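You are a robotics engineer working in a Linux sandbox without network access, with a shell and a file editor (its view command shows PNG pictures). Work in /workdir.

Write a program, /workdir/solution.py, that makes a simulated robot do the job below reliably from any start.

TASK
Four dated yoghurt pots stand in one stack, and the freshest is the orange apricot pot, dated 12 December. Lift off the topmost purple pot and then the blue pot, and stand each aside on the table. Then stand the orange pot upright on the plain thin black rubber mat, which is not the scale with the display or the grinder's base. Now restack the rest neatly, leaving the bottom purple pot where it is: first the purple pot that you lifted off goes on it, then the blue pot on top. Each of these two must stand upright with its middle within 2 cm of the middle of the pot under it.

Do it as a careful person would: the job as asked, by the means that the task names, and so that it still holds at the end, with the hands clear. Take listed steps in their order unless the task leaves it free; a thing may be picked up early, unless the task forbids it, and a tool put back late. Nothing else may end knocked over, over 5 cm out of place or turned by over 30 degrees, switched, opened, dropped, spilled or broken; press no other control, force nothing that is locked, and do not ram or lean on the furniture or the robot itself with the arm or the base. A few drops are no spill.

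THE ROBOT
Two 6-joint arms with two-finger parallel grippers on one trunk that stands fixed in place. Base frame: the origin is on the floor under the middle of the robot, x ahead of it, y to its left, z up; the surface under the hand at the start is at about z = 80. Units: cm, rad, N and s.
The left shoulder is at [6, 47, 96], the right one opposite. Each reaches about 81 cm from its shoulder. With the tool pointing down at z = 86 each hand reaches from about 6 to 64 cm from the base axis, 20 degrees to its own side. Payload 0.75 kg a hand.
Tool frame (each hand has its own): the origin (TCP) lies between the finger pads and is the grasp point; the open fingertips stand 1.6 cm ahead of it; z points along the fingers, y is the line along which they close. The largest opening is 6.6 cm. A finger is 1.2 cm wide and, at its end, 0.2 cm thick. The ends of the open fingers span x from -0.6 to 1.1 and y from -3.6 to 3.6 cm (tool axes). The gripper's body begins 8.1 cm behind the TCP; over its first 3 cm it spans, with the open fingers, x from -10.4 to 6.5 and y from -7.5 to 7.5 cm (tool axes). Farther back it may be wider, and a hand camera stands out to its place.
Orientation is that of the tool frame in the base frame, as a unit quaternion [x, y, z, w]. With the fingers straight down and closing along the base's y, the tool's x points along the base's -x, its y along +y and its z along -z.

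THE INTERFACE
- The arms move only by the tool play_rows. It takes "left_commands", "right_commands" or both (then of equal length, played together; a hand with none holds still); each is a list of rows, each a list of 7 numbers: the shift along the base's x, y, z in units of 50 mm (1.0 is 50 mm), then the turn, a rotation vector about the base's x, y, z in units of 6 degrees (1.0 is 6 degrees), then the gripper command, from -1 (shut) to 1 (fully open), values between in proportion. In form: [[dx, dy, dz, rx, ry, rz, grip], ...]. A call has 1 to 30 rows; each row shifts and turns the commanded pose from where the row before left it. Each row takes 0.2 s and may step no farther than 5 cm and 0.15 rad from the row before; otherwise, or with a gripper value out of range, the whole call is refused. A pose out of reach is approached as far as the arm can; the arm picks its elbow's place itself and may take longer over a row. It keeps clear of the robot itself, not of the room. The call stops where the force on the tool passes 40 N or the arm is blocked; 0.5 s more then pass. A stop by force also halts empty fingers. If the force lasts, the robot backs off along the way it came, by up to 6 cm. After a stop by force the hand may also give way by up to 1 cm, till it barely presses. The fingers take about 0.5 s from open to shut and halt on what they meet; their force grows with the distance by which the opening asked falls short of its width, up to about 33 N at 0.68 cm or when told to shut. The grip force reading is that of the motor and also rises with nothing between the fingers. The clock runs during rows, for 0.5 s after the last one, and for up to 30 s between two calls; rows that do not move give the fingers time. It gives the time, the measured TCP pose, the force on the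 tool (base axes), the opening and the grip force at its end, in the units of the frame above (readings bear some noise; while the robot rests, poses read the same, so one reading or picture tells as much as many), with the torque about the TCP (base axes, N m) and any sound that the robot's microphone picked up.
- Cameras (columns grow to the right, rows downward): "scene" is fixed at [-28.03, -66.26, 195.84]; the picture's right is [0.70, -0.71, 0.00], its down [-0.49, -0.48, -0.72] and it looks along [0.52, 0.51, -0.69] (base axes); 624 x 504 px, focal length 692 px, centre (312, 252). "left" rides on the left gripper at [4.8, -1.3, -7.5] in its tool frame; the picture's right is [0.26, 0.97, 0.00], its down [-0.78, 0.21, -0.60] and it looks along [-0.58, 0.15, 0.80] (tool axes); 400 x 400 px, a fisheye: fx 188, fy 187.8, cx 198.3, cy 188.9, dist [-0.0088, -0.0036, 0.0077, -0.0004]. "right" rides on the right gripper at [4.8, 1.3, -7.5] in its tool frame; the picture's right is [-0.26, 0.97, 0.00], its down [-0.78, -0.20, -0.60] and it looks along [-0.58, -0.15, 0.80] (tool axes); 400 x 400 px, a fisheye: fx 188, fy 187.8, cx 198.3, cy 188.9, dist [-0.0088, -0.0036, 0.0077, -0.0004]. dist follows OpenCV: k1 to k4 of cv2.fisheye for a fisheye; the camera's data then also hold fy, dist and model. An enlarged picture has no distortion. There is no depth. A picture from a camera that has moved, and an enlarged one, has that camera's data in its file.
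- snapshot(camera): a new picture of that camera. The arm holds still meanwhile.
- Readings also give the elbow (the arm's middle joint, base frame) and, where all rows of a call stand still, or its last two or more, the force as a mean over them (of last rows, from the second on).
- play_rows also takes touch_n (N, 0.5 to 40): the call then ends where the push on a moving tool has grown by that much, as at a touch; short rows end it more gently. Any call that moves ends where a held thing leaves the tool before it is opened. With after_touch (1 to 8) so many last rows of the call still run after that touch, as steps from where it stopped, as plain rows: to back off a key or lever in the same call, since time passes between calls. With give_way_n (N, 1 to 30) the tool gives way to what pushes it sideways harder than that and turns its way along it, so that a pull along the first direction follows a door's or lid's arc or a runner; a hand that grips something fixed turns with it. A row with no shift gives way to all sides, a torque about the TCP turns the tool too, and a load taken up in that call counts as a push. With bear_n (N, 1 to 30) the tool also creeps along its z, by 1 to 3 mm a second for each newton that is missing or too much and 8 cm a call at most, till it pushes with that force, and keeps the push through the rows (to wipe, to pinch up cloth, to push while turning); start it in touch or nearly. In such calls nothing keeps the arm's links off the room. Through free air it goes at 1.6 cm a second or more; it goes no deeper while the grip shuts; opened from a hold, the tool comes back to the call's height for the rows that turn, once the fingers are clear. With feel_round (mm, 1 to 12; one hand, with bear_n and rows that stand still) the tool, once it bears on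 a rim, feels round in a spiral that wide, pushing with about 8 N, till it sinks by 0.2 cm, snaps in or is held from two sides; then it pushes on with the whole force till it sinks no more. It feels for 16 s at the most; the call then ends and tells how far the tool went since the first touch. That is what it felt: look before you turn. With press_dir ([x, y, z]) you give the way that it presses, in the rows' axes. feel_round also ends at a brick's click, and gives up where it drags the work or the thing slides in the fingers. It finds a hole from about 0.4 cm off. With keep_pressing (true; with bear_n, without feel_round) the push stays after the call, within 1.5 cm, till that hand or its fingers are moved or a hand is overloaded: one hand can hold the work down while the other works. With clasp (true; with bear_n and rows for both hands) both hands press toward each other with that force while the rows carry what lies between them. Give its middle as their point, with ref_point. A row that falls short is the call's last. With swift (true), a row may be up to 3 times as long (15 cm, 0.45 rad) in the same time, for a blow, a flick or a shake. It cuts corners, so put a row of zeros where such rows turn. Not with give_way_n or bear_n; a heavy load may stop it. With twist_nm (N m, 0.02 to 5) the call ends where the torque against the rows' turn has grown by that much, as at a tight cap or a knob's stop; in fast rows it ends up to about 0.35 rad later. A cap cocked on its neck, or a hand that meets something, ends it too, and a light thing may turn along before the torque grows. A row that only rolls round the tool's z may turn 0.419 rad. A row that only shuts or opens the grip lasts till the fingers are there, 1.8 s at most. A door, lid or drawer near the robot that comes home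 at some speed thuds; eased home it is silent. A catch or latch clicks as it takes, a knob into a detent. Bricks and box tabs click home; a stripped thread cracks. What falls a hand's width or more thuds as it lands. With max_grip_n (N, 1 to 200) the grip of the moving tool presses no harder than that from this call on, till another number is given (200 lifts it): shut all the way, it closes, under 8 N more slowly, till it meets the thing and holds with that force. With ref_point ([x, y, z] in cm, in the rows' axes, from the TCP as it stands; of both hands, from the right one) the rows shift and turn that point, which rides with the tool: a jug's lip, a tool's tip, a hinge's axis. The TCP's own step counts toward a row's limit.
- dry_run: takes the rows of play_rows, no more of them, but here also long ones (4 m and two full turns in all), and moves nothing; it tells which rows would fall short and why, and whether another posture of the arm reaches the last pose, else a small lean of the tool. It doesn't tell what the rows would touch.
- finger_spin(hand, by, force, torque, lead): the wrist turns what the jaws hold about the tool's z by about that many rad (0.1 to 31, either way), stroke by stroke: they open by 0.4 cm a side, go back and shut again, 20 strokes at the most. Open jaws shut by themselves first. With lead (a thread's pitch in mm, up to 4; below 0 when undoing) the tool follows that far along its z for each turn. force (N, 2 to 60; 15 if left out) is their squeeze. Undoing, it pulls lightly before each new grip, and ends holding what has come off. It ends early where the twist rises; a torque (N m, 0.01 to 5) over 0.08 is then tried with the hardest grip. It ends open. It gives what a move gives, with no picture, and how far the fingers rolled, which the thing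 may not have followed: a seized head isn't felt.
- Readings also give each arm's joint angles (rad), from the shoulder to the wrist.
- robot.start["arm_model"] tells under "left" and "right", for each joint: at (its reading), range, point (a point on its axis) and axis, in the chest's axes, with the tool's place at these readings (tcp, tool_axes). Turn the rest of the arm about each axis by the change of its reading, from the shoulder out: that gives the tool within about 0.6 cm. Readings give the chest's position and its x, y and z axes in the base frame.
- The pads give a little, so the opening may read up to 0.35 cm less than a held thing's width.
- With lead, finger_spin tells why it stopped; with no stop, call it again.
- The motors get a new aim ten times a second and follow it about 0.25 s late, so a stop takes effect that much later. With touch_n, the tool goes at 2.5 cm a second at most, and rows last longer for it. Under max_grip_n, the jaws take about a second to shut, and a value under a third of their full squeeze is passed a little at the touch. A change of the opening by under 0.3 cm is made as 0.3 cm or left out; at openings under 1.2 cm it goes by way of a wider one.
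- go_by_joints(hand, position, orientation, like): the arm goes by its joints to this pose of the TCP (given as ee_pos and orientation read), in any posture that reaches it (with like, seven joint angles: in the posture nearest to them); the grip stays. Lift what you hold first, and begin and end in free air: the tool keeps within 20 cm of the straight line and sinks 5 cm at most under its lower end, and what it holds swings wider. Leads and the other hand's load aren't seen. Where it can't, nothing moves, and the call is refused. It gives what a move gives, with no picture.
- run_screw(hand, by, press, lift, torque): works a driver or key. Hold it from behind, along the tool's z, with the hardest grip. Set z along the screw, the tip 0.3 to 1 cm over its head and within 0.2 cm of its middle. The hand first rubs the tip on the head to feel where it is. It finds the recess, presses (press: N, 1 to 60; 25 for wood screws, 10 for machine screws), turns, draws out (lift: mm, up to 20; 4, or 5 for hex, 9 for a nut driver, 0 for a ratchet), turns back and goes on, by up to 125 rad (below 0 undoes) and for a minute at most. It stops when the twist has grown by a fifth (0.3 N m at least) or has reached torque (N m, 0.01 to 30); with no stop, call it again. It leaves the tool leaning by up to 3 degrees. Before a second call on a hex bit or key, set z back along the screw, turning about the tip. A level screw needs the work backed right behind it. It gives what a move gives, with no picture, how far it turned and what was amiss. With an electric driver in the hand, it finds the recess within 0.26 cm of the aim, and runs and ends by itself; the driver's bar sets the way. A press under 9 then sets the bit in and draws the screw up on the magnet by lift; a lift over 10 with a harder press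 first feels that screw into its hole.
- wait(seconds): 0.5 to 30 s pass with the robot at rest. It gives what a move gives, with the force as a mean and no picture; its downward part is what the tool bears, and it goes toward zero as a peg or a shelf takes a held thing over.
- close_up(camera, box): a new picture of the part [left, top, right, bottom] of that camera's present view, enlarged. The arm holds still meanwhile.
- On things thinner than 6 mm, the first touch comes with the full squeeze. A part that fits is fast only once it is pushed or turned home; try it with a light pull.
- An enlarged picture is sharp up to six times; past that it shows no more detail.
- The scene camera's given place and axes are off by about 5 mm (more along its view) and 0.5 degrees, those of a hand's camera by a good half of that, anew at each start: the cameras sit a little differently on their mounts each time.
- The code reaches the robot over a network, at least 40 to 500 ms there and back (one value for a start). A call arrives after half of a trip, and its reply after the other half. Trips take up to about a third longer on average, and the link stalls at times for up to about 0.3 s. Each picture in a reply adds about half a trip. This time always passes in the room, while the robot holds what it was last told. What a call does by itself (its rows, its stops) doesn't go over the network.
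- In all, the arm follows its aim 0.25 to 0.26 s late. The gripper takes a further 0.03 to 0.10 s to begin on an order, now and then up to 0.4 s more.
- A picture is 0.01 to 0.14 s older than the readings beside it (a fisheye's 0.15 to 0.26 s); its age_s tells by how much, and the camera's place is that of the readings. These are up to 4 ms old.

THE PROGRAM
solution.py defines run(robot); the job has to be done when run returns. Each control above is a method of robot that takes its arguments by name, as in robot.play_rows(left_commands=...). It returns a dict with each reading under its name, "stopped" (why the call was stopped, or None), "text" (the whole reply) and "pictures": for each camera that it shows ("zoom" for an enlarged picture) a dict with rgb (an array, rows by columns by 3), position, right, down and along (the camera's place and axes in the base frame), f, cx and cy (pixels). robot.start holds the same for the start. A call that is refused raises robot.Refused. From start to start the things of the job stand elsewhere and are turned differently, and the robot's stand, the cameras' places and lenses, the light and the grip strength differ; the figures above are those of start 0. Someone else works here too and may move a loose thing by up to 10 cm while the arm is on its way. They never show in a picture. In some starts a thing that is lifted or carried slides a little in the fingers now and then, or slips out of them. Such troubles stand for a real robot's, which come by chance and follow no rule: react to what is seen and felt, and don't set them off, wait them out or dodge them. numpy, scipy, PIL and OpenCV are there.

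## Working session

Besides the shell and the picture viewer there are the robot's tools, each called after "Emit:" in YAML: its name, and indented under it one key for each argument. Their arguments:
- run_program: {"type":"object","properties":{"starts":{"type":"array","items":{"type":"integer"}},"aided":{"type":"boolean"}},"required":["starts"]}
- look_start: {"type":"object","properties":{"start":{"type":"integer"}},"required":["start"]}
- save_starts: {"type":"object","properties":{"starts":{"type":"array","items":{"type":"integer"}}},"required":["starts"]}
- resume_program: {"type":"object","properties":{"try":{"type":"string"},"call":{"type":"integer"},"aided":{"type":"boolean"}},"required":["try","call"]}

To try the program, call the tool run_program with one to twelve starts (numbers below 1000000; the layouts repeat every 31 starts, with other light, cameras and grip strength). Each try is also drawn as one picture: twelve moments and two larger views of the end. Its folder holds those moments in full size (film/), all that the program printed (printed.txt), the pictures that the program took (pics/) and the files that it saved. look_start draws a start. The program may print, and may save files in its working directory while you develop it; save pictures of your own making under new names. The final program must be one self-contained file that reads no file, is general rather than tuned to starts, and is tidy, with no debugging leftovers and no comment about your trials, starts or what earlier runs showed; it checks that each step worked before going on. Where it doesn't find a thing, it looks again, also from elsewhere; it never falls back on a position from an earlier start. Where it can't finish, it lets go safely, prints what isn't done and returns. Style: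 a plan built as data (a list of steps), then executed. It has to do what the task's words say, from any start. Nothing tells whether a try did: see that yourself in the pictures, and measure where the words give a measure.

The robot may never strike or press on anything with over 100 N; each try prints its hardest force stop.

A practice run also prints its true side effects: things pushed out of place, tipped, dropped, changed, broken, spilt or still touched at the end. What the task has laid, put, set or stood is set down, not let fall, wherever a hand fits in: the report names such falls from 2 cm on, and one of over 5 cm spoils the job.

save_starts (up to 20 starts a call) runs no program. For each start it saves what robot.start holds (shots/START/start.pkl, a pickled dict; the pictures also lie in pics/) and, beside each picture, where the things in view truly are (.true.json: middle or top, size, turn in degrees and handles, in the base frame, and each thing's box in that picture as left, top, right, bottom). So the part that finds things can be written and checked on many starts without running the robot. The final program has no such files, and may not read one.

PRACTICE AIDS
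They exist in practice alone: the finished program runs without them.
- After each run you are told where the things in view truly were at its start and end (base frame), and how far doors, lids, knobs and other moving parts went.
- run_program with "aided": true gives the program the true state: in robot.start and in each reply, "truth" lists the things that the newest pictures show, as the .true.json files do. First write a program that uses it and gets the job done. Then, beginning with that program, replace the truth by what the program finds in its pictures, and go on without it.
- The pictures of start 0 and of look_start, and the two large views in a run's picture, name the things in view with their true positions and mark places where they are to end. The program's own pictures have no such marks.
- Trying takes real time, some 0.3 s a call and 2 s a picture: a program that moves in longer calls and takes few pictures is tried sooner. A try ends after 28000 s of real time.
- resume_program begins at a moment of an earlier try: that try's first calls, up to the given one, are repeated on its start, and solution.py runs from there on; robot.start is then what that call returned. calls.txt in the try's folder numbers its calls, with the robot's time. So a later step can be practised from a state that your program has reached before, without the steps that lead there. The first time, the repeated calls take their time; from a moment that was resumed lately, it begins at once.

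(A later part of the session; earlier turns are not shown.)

View /tmp/a.png

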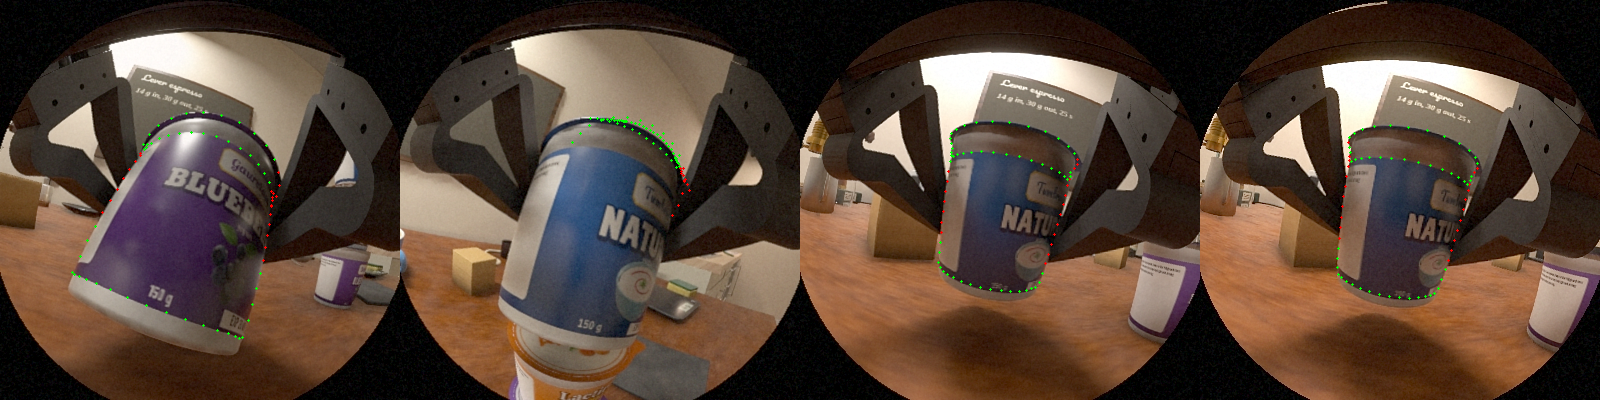

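```bash
cd /workdir; ls; ls dev runs; wc -l dev/*.py; cat dev/build.sh; cat dev/vision.py
```

```text
dev
pics
runs
shots
solution.py
start0
dev:
base.py
build.sh
control.py
dbg.py
errs.py
fingerfit.py
geo.py
harness.py
mont.py
offs.pkl
show.py
t1.py
t2.py
t3.py
t4.py
t5.py
t6.py
t7.py
t8.py
vision.py

runs:
003_start3
004_start3
005_start3
006_start3
007_start0
007_start1
007_start10
007_start28
008_start11
008_start12
008_start13
008_start14
008_start15
008_start2
008_start4
008_start5
008_start6
008_start7
008_start8
008_start9
009_start8
010_start7
010_start8
   28 dev/base.py
  669 dev/control.py
   13 dev/dbg.py
   13 dev/errs.py
   84 dev/fingerfit.py
    5 dev/geo.py
   32 dev/harness.py
   10 dev/mont.py
   13 dev/show.py
   26 dev/t1.py
   32 dev/t2.py
   34 dev/t3.py
    8 dev/t4.py
   21 dev/t5.py
   12 dev/t6.py
   12 dev/t7.py
   22 dev/t8.py
  528 dev/vision.py
 1562 total
cd /workdir; cat dev/vision.py dev/control.py dev/harness.py > solution.py; python3 -c "import solution"
import math
from contextlib import suppress
from copy import copy
from dataclasses import dataclass

import cv2
import numpy as np
from scipy.spatial.transform import Rotation

# Lengths are in cm and angles in rad.
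UP = np.array([0.0, 0.0, 1.0])
TABLE_Z = 80.0

# A pot is a cone with a printed sleeve, a bare collar and a flat lid wider than the jaws.
POT_HEIGHT = 6.72
FOOT_RADIUS = 2.55
TAPER = 0.093
RIM_RADIUS = 3.4
LID_WHITE_RADIUS = 2.97
SLEEVE = (0.52, 5.56)
# Direction in (log red/green, log blue/green) from bare plastic to each print.
HUES = {"purple": (0.42, 0.91), "blue": (-0.6, 0.8), "orange": (0.64, -0.77)}

TO_TONE = np.array([[1 / 3, 1, 0], [1 / 3, -1, -1], [1 / 3, 0, 1]], np.float32)

# Outline of the +y finger as the hand camera sees it (tool frame, y from the pad).
FINGER_OUTLINE = np.array([[2.13, 2.58, -4.36], [0.83, 0.07, 1.82],
                           [-0.17, 0.02, 1.71], [-2.73, 0.71, -5.75]])
FULL_GAP = 6.6


def unit(v):
    return v / np.maximum(np.linalg.norm(v, axis=-1, keepdims=True), 1e-9)


def dot(a, b):
    return (a * b).sum(-1)


def turn(rotation_vector):
    return Rotation.from_rotvec(rotation_vector).as_matrix()


def angle_between(a, b):
    return math.acos(float(np.clip(dot(unit(a), unit(b)), -1, 1)))


def lattice(*ranges):
    """All points of a grid given as (half width, step) along each axis."""
    axes = [np.arange(-round(half / step), round(half / step) + 1) * step for half, step in ranges]
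    return np.stack(np.meshgrid(*axes, indexing="ij"), -1).reshape(-1, len(axes))


# ---------------------------------------------------------------- pictures

class View:
    """A picture, its camera, and the slopes of its log brightness and hue."""

    def __init__(self, picture, eye=None, axes=None):
        self.picture = picture
        self.rgb = picture["rgb"]
        self.eye = np.array(picture["position"] if eye is None else eye, float)
        self.axes = np.array([picture[k] for k in ("right", "down", "along")]) if axes is None else axes
        self.filter(1.0)
        self.usable = np.zeros(self.rgb.shape[:2], np.uint8)
        self.usable[3:-3, 3:-3] = 1
        if "dist" in picture:
            v, u = np.indices(self.usable.shape)
            self.usable[np.hypot(u - picture["cx"], v - picture["cy"]) > picture["f"]] = 0

    def filter(self, scale):
        light = self.rgb.astype(np.float32) + 12
        sharp, around = (cv2.GaussianBlur(light, (0, 0), sigma * scale) for sigma in (0.8, 3.0))
        self.tone = np.log(sharp) @ TO_TONE
        self.slope_v, self.slope_u = (slope * np.float32(scale) / around @ TO_TONE
                                      for slope in np.gradient(sharp, axis=(0, 1)))

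    def coarse(self, scale):
        """The same view with its edges widened by this factor."""
        view = copy(self)
        view.filter(scale)
        return view

    def project(self, points):
        p = self.picture
        d = (points - self.eye) @ self.axes.T
        if "dist" in p:
            r = np.maximum(np.hypot(d[..., 0], d[..., 1]), 1e-9)
            t = np.arctan2(r, d[..., 2])
            k, t2 = p["dist"], np.minimum(t * t, 3.0)
            scale = t * (1 + t2 * (k[0] + t2 * (k[1] + t2 * (k[2] + t2 * k[3])))) / r
        else:
            scale = 1 / np.maximum(d[..., 2], 1e-3)
        return np.stack([p["cx"] + p["f"] * scale * d[..., 0],
                         p["cy"] + p.get("fy", p["f"]) * scale * d[..., 1]], -1)

    def pixel_size(self, point):
        """Width of one pixel at the given point."""
        return float(np.linalg.norm(point - self.eye)) / self.picture["f"]

    @staticmethod
    def sample(image, pixels):
        flat = np.clip(pixels, -9, 9999).astype(np.float32).reshape(-1, 2)
        rows = np.pad(flat, ((0, -len(flat) % 256), (0, 0))).reshape(-1, 256, 2)
        values = cv2.remap(image, rows, None, cv2.INTER_LINEAR).reshape(-1, *image.shape[2:])
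        return values[:len(flat)].reshape(pixels.shape[:-1] + image.shape[2:])

    def sees(self, points):
        return self.sample(self.usable, self.project(points)) > 0

    def hide(self, points, margin=2):
        """Leave out what lies behind the convex hull of these points."""
        hull = cv2.convexHull(np.clip(self.project(points), -5000, 5000).round().astype(np.int32))
        cv2.fillConvexPoly(self.usable, hull, 0)
        cv2.polylines(self.usable, [hull], True, 0, 2 * margin + 1)

    def curve(self, points, tangents):
        """Pixels and pixel normals of points on a curve."""
        pixels = self.project(points)
        along = unit(self.project(points + 0.02 * tangents) - pixels)
        return pixels, np.stack([-along[..., 1], along[..., 0]], -1)

    def edge(self, pixels, normals, signature):
        """How well each pixel shows the expected edge; a zero signature accepts any contrast."""
        su, sv = self.sample(self.slope_u, pixels), self.sample(self.slope_v, pixels)
        nu, nv = normals[..., :1].astype(np.float32), normals[..., 1:].astype(np.float32)
        across, along = su * nu + sv * nv, sv * nu - su * nv
        any_edge = np.sqrt(dot(across, across)) - np.sqrt(dot(along, along))
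        this_edge = dot(across, signature) - 0.5 * np.abs(dot(along, signature))
        return np.where(signature.any(-1), this_edge, any_edge)


def saturate(strength):
    return strength / (np.abs(strength) + 0.04)


def edge_score(view, points, tangents, signature, weight):
    """Mean edge support (at most 1) of each outline in a batch; a negative weight asks for no edge."""
    pixels, normals = view.curve(points, tangents)
    seen = view.sample(view.usable, pixels) > 0
    support = saturate(view.edge(pixels, normals, signature)) * seen
    wanted = np.maximum(weight, 0)
    total = dot(support, wanted) - dot(np.maximum(support, 0), wanted - weight)
    return total / np.maximum(dot(wanted, seen), 0.7 * wanted.sum(-1) + 1e-9)


def snap_to_edges(view, outline, spread, reaches):
    """Robust Gauss-Newton fit of outline(parameters) to the picture, from zero parameters."""
    count = len(spread)
    x = np.zeros(count)
    probes = np.vstack([np.zeros(count), 1e-3 * np.eye(count)])
    for reach in reaches:
        points, tangents, signature, weight = outline(x + probes)
        pixels, normals = view.curve(points[0], tangents[0])
        jacobian = dot(view.project(points[1:]) - pixels, normals).T / 1e-3
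        steps = np.linspace(-reach, reach, 25)
        line = pixels + steps[:, None, None] * normals
        strength = view.edge(line, normals, signature) * (view.sample(view.usable, line) > 0)
        best = (strength * np.exp(-0.5 * (steps / (1.5 * reach)) ** 2)[:, None]).argmax(0)
        trust = np.maximum(weight[0], 0) * np.maximum(saturate(strength[best, np.arange(len(best))]), 0)
        trust = trust * (np.abs(steps[best]) < reach)
        change = np.zeros(count)
        prior = np.diag(1 / np.square(spread))
        for _ in range(4):
            w = trust / (1 + ((steps[best] - jacobian @ change) / (0.4 * reach)) ** 2)
            change = np.linalg.solve(jacobian.T @ (w[:, None] * jacobian) + prior,
                                     jacobian.T @ (w * steps[best]) - prior @ x)
        x = x + change
    return x, float(edge_score(view, *outline(x[None]))[0])


# ---------------------------------------------------------------- the hand camera's mount

def finger_edges():
    """Points and tangents along the outlines of both open fingers."""
    points, tangents = [], []
    for side in (1, -1):
        corners = (FINGER_OUTLINE + [0, FULL_GAP / 2, 0]) * [1, side, 1]
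        for a, b, count in zip(corners, corners[1:], (16, 4, 28)):
            points.append(a + (np.arange(count)[:, None] + 0.5) / count * (b - a))
            tangents.append(np.tile(side * unit(b - a), (count, 1)))
    return np.vstack(points), np.vstack(tangents)


def finger_hull(side, gap):
    """Points that enclose one finger at this opening (tool frame)."""
    corners = np.vstack([FINGER_OUTLINE, [[2.6, 3.4, -3.4], [2.6, 5.5, -6.0], [-2.0, 4.0, -7.5]]])
    corners = np.vstack([corners, (corners + np.roll(corners, 1, 0)) / 2])
    return (corners + [0, gap / 2, 0]) * [1, side, 1]


def fit_mount(picture, eye, axes):
    """The camera's true place in the tool frame, from where it sees the open fingers."""
    view = View(picture, eye, axes)
    points, tangents = finger_edges()
    darker_inside = np.tile([1.0, 0.5, 0.0], (len(points), 1))

    def outline(x):
        moved = eye + np.einsum("nmi,nij->nmj", points - eye - x[:, None, :3], turn(x[:, 3:]))
        return moved, np.broadcast_to(tangents, moved.shape), darker_inside, np.ones(moved.shape[:2])

    shifts = lattice((0.9, 0.09), (0.72, 0.09), (0.9, 0.15))
    shifts = np.hstack([shifts, np.zeros_like(shifts)])
    first = shifts[edge_score(view, *outline(shifts)).argmax()]
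    x, score = snap_to_edges(view, lambda x: outline(first + x), [0.4] * 3 + [0.006] * 3, (3, 2, 2, 1.5))
    x = first + x
    return eye + x[:3], axes @ turn(x[3:]).T, score


# ---------------------------------------------------------------- pots

@dataclass
class Sighting:
    foot: np.ndarray
    axis: np.ndarray
    score: float = 0.0

    def at(self, height):
        return self.foot + height * self.axis

    def moved(self, shift, rotation=np.eye(3)):
        return Sighting(shift + rotation @ self.foot, rotation @ self.axis, self.score)

    @property
    def lean(self):
        return angle_between(self.axis, UP)

    @property
    def middle(self):
        return self.at(POT_HEIGHT / 2)

    @property
    def top(self):
        return self.at(POT_HEIGHT)


def pot_hull(pot):
    """Points round the foot and the rim of a pot."""
    angles = np.linspace(0, 2 * np.pi, 24, endpoint=False)
    ring = np.column_stack([np.cos(angles), np.sin(angles)]) @ np.linalg.svd(pot.axis[None])[2][1:]
    return np.vstack([pot.foot + FOOT_RADIUS * ring, pot.top + RIM_RADIUS * ring])


def pot_outline(feet, axes, eye, colour, covered=False):
    """Edges of a batch of pots as seen from eye: points, tangents, signatures and weights."""
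    axes = np.broadcast_to(axes, feet.shape)
    eye_height = dot(eye - feet, axes)[:, None]
    level = eye - feet - eye_height * axes
    distance = np.maximum(np.linalg.norm(level, axis=1, keepdims=True), 1e-3)
    front = level / distance
    aside = np.cross(axes, front)
    limb = np.arccos(np.clip((FOOT_RADIUS + TAPER * eye_height) / distance, -1, 0.999))
    from_above = eye_height > POT_HEIGHT + 0.12 * distance
    open_lid = from_above & (not covered)
    side_on = eye_height < POT_HEIGHT + 0.2 * distance
    to_print = np.array([0.0, *HUES[colour]])
    parts = []

    def add(angle, height, radius, signature, weight, runs="round"):
        angle, height, radius, weight = np.broadcast_arrays(angle, height, radius, weight, limb)[:4]
        cos, sin, zero = np.cos(angle), np.sin(angle), np.zeros_like(angle)
        tangent = {"round": [-sin, cos, zero], "up": [TAPER * cos, TAPER * sin, zero + 1],
                   "across": [zero, zero + 1, zero]}[runs]
        parts.append((np.stack([radius * cos, radius * sin, height], -1), np.stack(tangent, -1),
                      np.tile(signature, (angle.shape[1], 1)), weight))

    def wall(height):
        return FOOT_RADIUS + TAPER * height

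    heights = np.append(np.linspace(0.6, 5.5, 11), [5.8, 6.0, 6.2])[None]
    arc = limb * np.linspace(-0.8, 0.8, 14)
    near, far = np.linspace(-1.5, 1.5, 16)[None], np.linspace(1.7, 2 * np.pi - 1.7, 14)[None]
    beyond = np.array([[0.9, 1.3, 1.7]])
    for side in (1, -1):
        add(side * limb, heights, wall(heights), 0 * to_print, np.where(heights > 5.7, 2.0, 1.2), "up")
        add(side * 1.25, POT_HEIGHT, RIM_RADIUS + beyond, 0 * to_print, -1.5 * side_on, "across")
        for height, sign in zip(SLEEVE, (-1, 1)):
            add(side * 1.15, height, wall(height) + beyond, sign * to_print, -1.0 * side_on, "across")
    add(arc, SLEEVE[1], wall(SLEEVE[1]), to_print, 1.0)
    add(arc, SLEEVE[0], wall(SLEEVE[0]), -to_print, 1.0)
    add(near, POT_HEIGHT, RIM_RADIUS, 0 * to_print, 0.8 * ~from_above)
    add(near, POT_HEIGHT - 0.08, RIM_RADIUS, -to_print, 0.8 * from_above)
    add(far[:, ::2], POT_HEIGHT, RIM_RADIUS, 0 * to_print, 0.8 * open_lid)
    add(far[:, 1::2], POT_HEIGHT, RIM_RADIUS, -to_print, 0.8 * open_lid)
    add(np.hstack([near, far])[:, ::2], POT_HEIGHT, LID_WHITE_RADIUS, to_print, 0.6 * open_lid)

    local, tangents, weight = (np.concatenate([p[i] for p in parts], 1) for i in (0, 1, 3))
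    rise = POT_HEIGHT - local[..., 2]
    share = rise / np.maximum(eye_height - local[..., 2], 1e-3)
    crossing = np.hypot(local[..., 0] + share * (distance - local[..., 0]), (1 - share) * local[..., 1])
    under_lid = (rise > 0) & (share < 1) & (crossing < RIM_RADIUS + 0.1)
    frame = np.stack([front, aside, axes], 1)
    return (feet[:, None] + local @ frame, tangents @ frame,
            np.vstack([p[2] for p in parts]).astype(np.float32), weight * ~under_lid)


def print_support(view, feet, axes, colour):
    """How clearly (0 to 1) each pot of a batch wears this colour, next to its own bare plastic."""
    axes = np.broadcast_to(axes, feet.shape)
    eye_height = dot(view.eye - feet, axes)[:, None]
    level = view.eye - feet - eye_height * axes
    front = unit(level)
    frame = np.stack([front, np.cross(axes, front), axes], 1)
    angles = np.linspace(-0.9, 0.9, 8)
    a, b = HUES[colour]

    def hues(height, radius):
        """Hues round a ring, as parts along and across this colour."""
        ring = np.column_stack([radius * np.cos(angles), radius * np.sin(angles), np.full(len(angles), height)])
        return view.sample(view.tone, view.project(feet[:, None] + ring @ frame))[..., 1:] @ [[a, -b], [b, a]]

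    steep = eye_height - POT_HEIGHT > 0.6 * np.linalg.norm(level, axis=1, keepdims=True)
    bare = np.where(steep[:, None], hues(POT_HEIGHT, 2.4), hues(5.9, 3.1))
    bare = np.take_along_axis(bare, bare[..., :1].argsort(1), 1)
    sleeve = np.hstack([hues(h, FOOT_RADIUS + TAPER * h) for h in (1.0, 2.2, 3.6, 5.0)])
    change = sleeve - bare[:, 2:6].mean(1, keepdims=True)
    printed = np.clip((change[..., 0] - 0.7 * np.abs(change[..., 1]) - 0.14) / 0.1, 0, 1).mean(1)
    patchy = (bare[:, -2:, 0] - bare[:, :2, 0]).mean(1)
    return np.minimum(printed / 0.22, 1) * np.clip((0.55 - patchy) / 0.2, 0, 1)


def outline_scores(view, feet, axes, colour, covered=False):
    axes = np.broadcast_to(axes, feet.shape)
    return np.concatenate([
        edge_score(view, *pot_outline(feet[i:i + 1000], axes[i:i + 1000], view.eye, colour, covered))
        for i in range(0, len(feet), 1000)])


def pot_scores(view, feet, axes, colour, covered=False):
    """Support for each pot of a batch from both its outline and its colour."""
    axes = np.broadcast_to(axes, feet.shape)
    scores = print_support(view, feet, axes, colour)
    likely = scores > 0.3
    scores[~likely] = 0
    if likely.any():
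        scores[likely] *= outline_scores(view, feet[likely], axes[likely], colour, covered)
    return scores


def refine_pot(view, guess, colour, covered=False, scale=1.0):
    """Fit a pot's place and lean, starting within a few pixels of it."""
    across = np.linalg.svd(guess.axis[None])[2][1:]

    def place(x):
        axes = unit(guess.axis + x[:, 3:] @ across)
        return guess.middle + x[:, :3] - POT_HEIGHT / 2 * axes, axes

    x, score = snap_to_edges(view, lambda x: pot_outline(*place(x), view.eye, colour, covered),
                             [1.0, 1.0, 1.0, 0.05, 0.05], scale * np.array([4, 3, 2, 2, 1.5]))
    feet, axes = place(x[None])
    return Sighting(feet[0], axes[0], score * print_support(view, feet, axes, colour)[0])


def distinct_peaks(points, scores, apart, count):
    """Indices of the best scores whose points lie apart from each other."""
    scores, chosen = scores.copy(), []
    while len(chosen) < count and np.isfinite(scores.max()):
        chosen.append(int(scores.argmax()))
        scores[np.linalg.norm(points - points[chosen[-1]], axis=1) < apart] = -np.inf
    return chosen


def search_step(view, point):
    """Spacing of the trial places for a pot near this point."""
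    return max(1.6 * view.pixel_size(point), 0.2)


def sight_lattice(view, point, reach, step):
    """Shifts within reach of a point, spaced wider along the line of sight, where they show less."""
    sight = unit(point - view.eye)
    aside = unit(np.cross(view.axes[1], sight))
    depth_step = min(step * np.linalg.norm(point - view.eye) / 5, reach / 2)
    return lattice((reach, depth_step), (reach, step), (reach, step)) @ [sight, aside, np.cross(sight, aside)]


def best_pot(view, feet, axes, colour, covered=False, doubt=lambda middles: 0):
    """Refine the most promising of these trial poses and return the best fit, less any doubt of its place."""
    axes = np.broadcast_to(axes, feet.shape)
    middles = feet + axes * POT_HEIGHT / 2
    step = search_step(view, middles.mean(0))
    scale = step / (1.6 * view.pixel_size(middles.mean(0)))
    coarse = view.coarse(scale)
    scores = pot_scores(coarse, feet, axes, colour, covered) - doubt(middles)

    def sharpen(pot):
        near = pot.foot + sight_lattice(view, pot.middle, 2.5 * step, step / 2)
        foot = near[pot_scores(view, near, pot.axis, colour, covered).argmax()]
        return refine_pot(view, Sighting(foot, pot.axis), colour, covered)

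    def best():
        return max(fits, key=lambda fit: fit.score - doubt(fit.middle))

    fits = []
    for i in distinct_peaks(np.hstack([middles, 4 * axes]), scores, 2.5 * step, 8):
        trial = Sighting(feet[i], axes[i])
        rough = refine_pot(coarse, trial, colour, covered, scale)
        fits += [sharpen(trial), refine_pot(view, rough, colour, covered)]
    for _ in range(2):
        fits.append(sharpen(best()))
    return best()


def find_pot(view, guess, colour, reach, covered=False):
    """The best-fitting pot of this colour within reach of the guess, at about the same height."""
    ahead = unit((guess.middle - view.eye) * [1, 1, 0])
    spread = np.array([ahead / (0.6 * reach), np.cross(UP, ahead) / reach, UP / min(0.6 * reach, 2.0)])

    def doubt(middles):
        return 0.05 * np.square((middles - guess.middle) @ spread.T).sum(-1)

    feet = guess.foot + sight_lattice(view, guess.middle, reach, search_step(view, guess.middle))
    return best_pot(view, feet[doubt(feet + guess.middle - guess.foot) < 0.11], guess.axis, colour, covered, doubt)


def find_held_pot(view, guess, colour, place, axes):
    """The pot in the jaws of a tool at this place, which may have slid and tipped from the guess."""
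    shifts = lattice((2.4, 0.2), (2.4, 0.2)) @ axes.T[[0, 2]]
    tips = turn(np.radians(np.arange(-30, 61, 6))[:, None] * axes[:, 1])
    feet = (place + tips @ (guess.foot - place))[:, None] + shifts
    return best_pot(view, feet.reshape(-1, 3), np.repeat(tips @ guess.axis, len(shifts), 0), colour,
                    doubt=lambda middles: 0.02 * np.linalg.norm(middles - guess.middle, axis=-1))


# ---------------------------------------------------------------- the table top

WORK_MIDDLE, WORK_HALVES = np.array([50.0, 5.0, TABLE_Z]), np.array([26.0, 50.0])
MAT_SIZE = np.array([20.0, 13.0])
MAT_THICKNESS = 0.6
MAP_STEP = 0.5


def table_grid(middle, halves, step, z=TABLE_Z):
    flat = np.asarray(middle)[:2] + lattice((halves[0], step), (halves[1], step))
    return np.column_stack([flat, np.full(len(flat), z)])


def find_pile(view, colours):
    """The foot of the straight pile of these colours (bottom first) that the view shows best."""
    feet = table_grid(WORK_MIDDLE, WORK_HALVES, 1.6 * view.pixel_size(WORK_MIDDLE))
    feet = feet[view.sees(feet + UP * POT_HEIGHT / 2)]
    if len(feet) == 0:
        return None
    scores = np.zeros(len(feet))
    for level, colour in reversed(list(enumerate(colours))):
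        scores += outline_scores(view, feet + level * POT_HEIGHT * UP, UP, colour, level + 1 < len(colours))
        keep = np.argsort(-scores)[:max(len(feet) // 4, 500)]
        feet, scores = feet[keep], scores[keep]
    return Sighting(feet[0], UP, scores[0] / len(colours))


class TableMap:
    """A view laid flat on the table, with each cell rated as bare wood and as black rubber."""

    def __init__(self, view, middle, halves, z=TABLE_Z):
        shape = [2 * round(half / MAP_STEP) + 1 for half in halves]
        self.cells = table_grid(middle, halves, MAP_STEP, z).reshape(*shape, 3)
        pixels = view.project(self.cells)
        self.seen = view.sample(view.usable, pixels) > 0
        self.tone = view.sample(view.tone, pixels)
        redness = self.tone[..., 1] - self.tone[..., 2]
        wood = self.tone[self.seen & (redness >= np.median(redness[self.seen]))] if self.seen.any() else np.ones((1, 3))
        self.wood_tone = np.median(wood, 0)
        share = redness / (self.wood_tone[1] - self.wood_tone[2])
        self.grey = np.clip((0.52 - share) / 0.14, -1, 1) * self.seen
        brighter = self.tone[..., 0] - self.wood_tone[0]
        same_hue = dot(unit(self.tone[..., 1:]), unit(self.wood_tone[1:])) > math.cos(0.33)
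        self.wood = self.seen & same_hue & (share > 0.45)
        self.rubber = np.minimum(self.grey, np.clip((0.75 - brighter) / 0.2, -1, 1)) * self.seen

    def mean(self, rating, region):
        """Mean rating of the region about each cell; it fades where much of the region is hidden."""
        kernel = region / np.float32(region.sum())
        total, seen = (cv2.filter2D(image.astype(np.float32), -1, kernel, borderType=cv2.BORDER_CONSTANT)
                       for image in (rating, self.seen))
        return total / np.maximum(seen, 0.75)


@dataclass
class Mat:
    middle: np.ndarray
    yaw: float
    score: float

    def margin(self, point):
        """How far inside the mat's edge a point lies."""
        local = (turn(-self.yaw * UP) @ (point - self.middle))[:2]
        return float((MAT_SIZE / 2 - np.abs(local)).min())


def refine_mat(view, guess):
    """Fit the mat's edges, where grey rubber meets red-brown wood."""
    corners = MAT_SIZE / 2 * np.array([[1, -1], [1, 1], [-1, 1], [-1, -1]])
    sides = np.repeat(np.roll(corners, -1, 0) - corners, 14, 0)
    flat = np.repeat(corners, 14, 0) + np.tile(np.linspace(0.06, 0.94, 14), 4)[:, None] * sides
    points, tangents = (np.pad(v, ((0, 0), (0, 1))) @ turn(guess.yaw * UP).T for v in (flat, unit(sides)))
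    facing = dot(view.eye - guess.middle - points, np.cross(tangents, UP)) > 0
    points[facing, 2] -= MAT_THICKNESS
    to_wood = np.tile([0.0, 0.8, -0.6], (len(points), 1))

    def outline(x):
        moved = guess.middle + x[:, None, :3] + points @ turn(x[:, 3:]).transpose(0, 2, 1)
        return moved, np.broadcast_to(tangents, moved.shape), to_wood, np.ones(moved.shape[:2])

    x = snap_to_edges(view, outline, [2, 2, 0.6, 0.012, 0.012, 0.1], (8, 6, 4, 3, 2))[0]
    points = outline(x[None])[0][0]
    seen = view.sees(points).reshape(4, -1)
    support = saturate(view.edge(*view.curve(points, tangents), to_wood)).reshape(4, -1)
    sides = [side[shown].mean() for side, shown in zip(support, seen) if shown.mean() > 0.25]
    score = min(guess.score, 0.3 + min(sides)) if len(sides) >= 3 else 0.0
    return Mat(guess.middle + x[:3], guess.yaw + x[5], float(score))


def find_mat(view, middle=WORK_MIDDLE, halves=WORK_HALVES, heights=(TABLE_Z,)):
    """The dark patch of the mat's size with bare wood all round it."""
    offsets = lattice((14, MAP_STEP), (14, MAP_STEP))
    side = round(math.sqrt(len(offsets)))
    best = Mat(np.zeros(3), 0.0, -1.0)
    for z in heights:
        plan = TableMap(view, middle, np.asarray(halves) + 14, z + MAT_THICKNESS / 2)
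        inner = (slice(side // 2, -(side // 2)),) * 2
        for yaw in np.radians(np.arange(0, 180, 5)):
            out = (np.abs(offsets @ turn(yaw * UP)[:2, :2]) - MAT_SIZE / 2).max(-1).reshape(side, side)
            inside = np.minimum(plan.mean(plan.rubber, out < -0.3), plan.mean(plan.rubber, (out < -0.3) & (out > -2)))
            score = (inside + plan.mean(-plan.grey, (out > 0.3) & (out < 2)))[inner] / 2
            i = np.unravel_index(score.argmax(), score.shape)
            if score[i] > best.score:
                best = Mat(plan.cells[inner][i] + UP * MAT_THICKNESS / 2, yaw, float(score[i]))
    return refine_mat(view, best)
```

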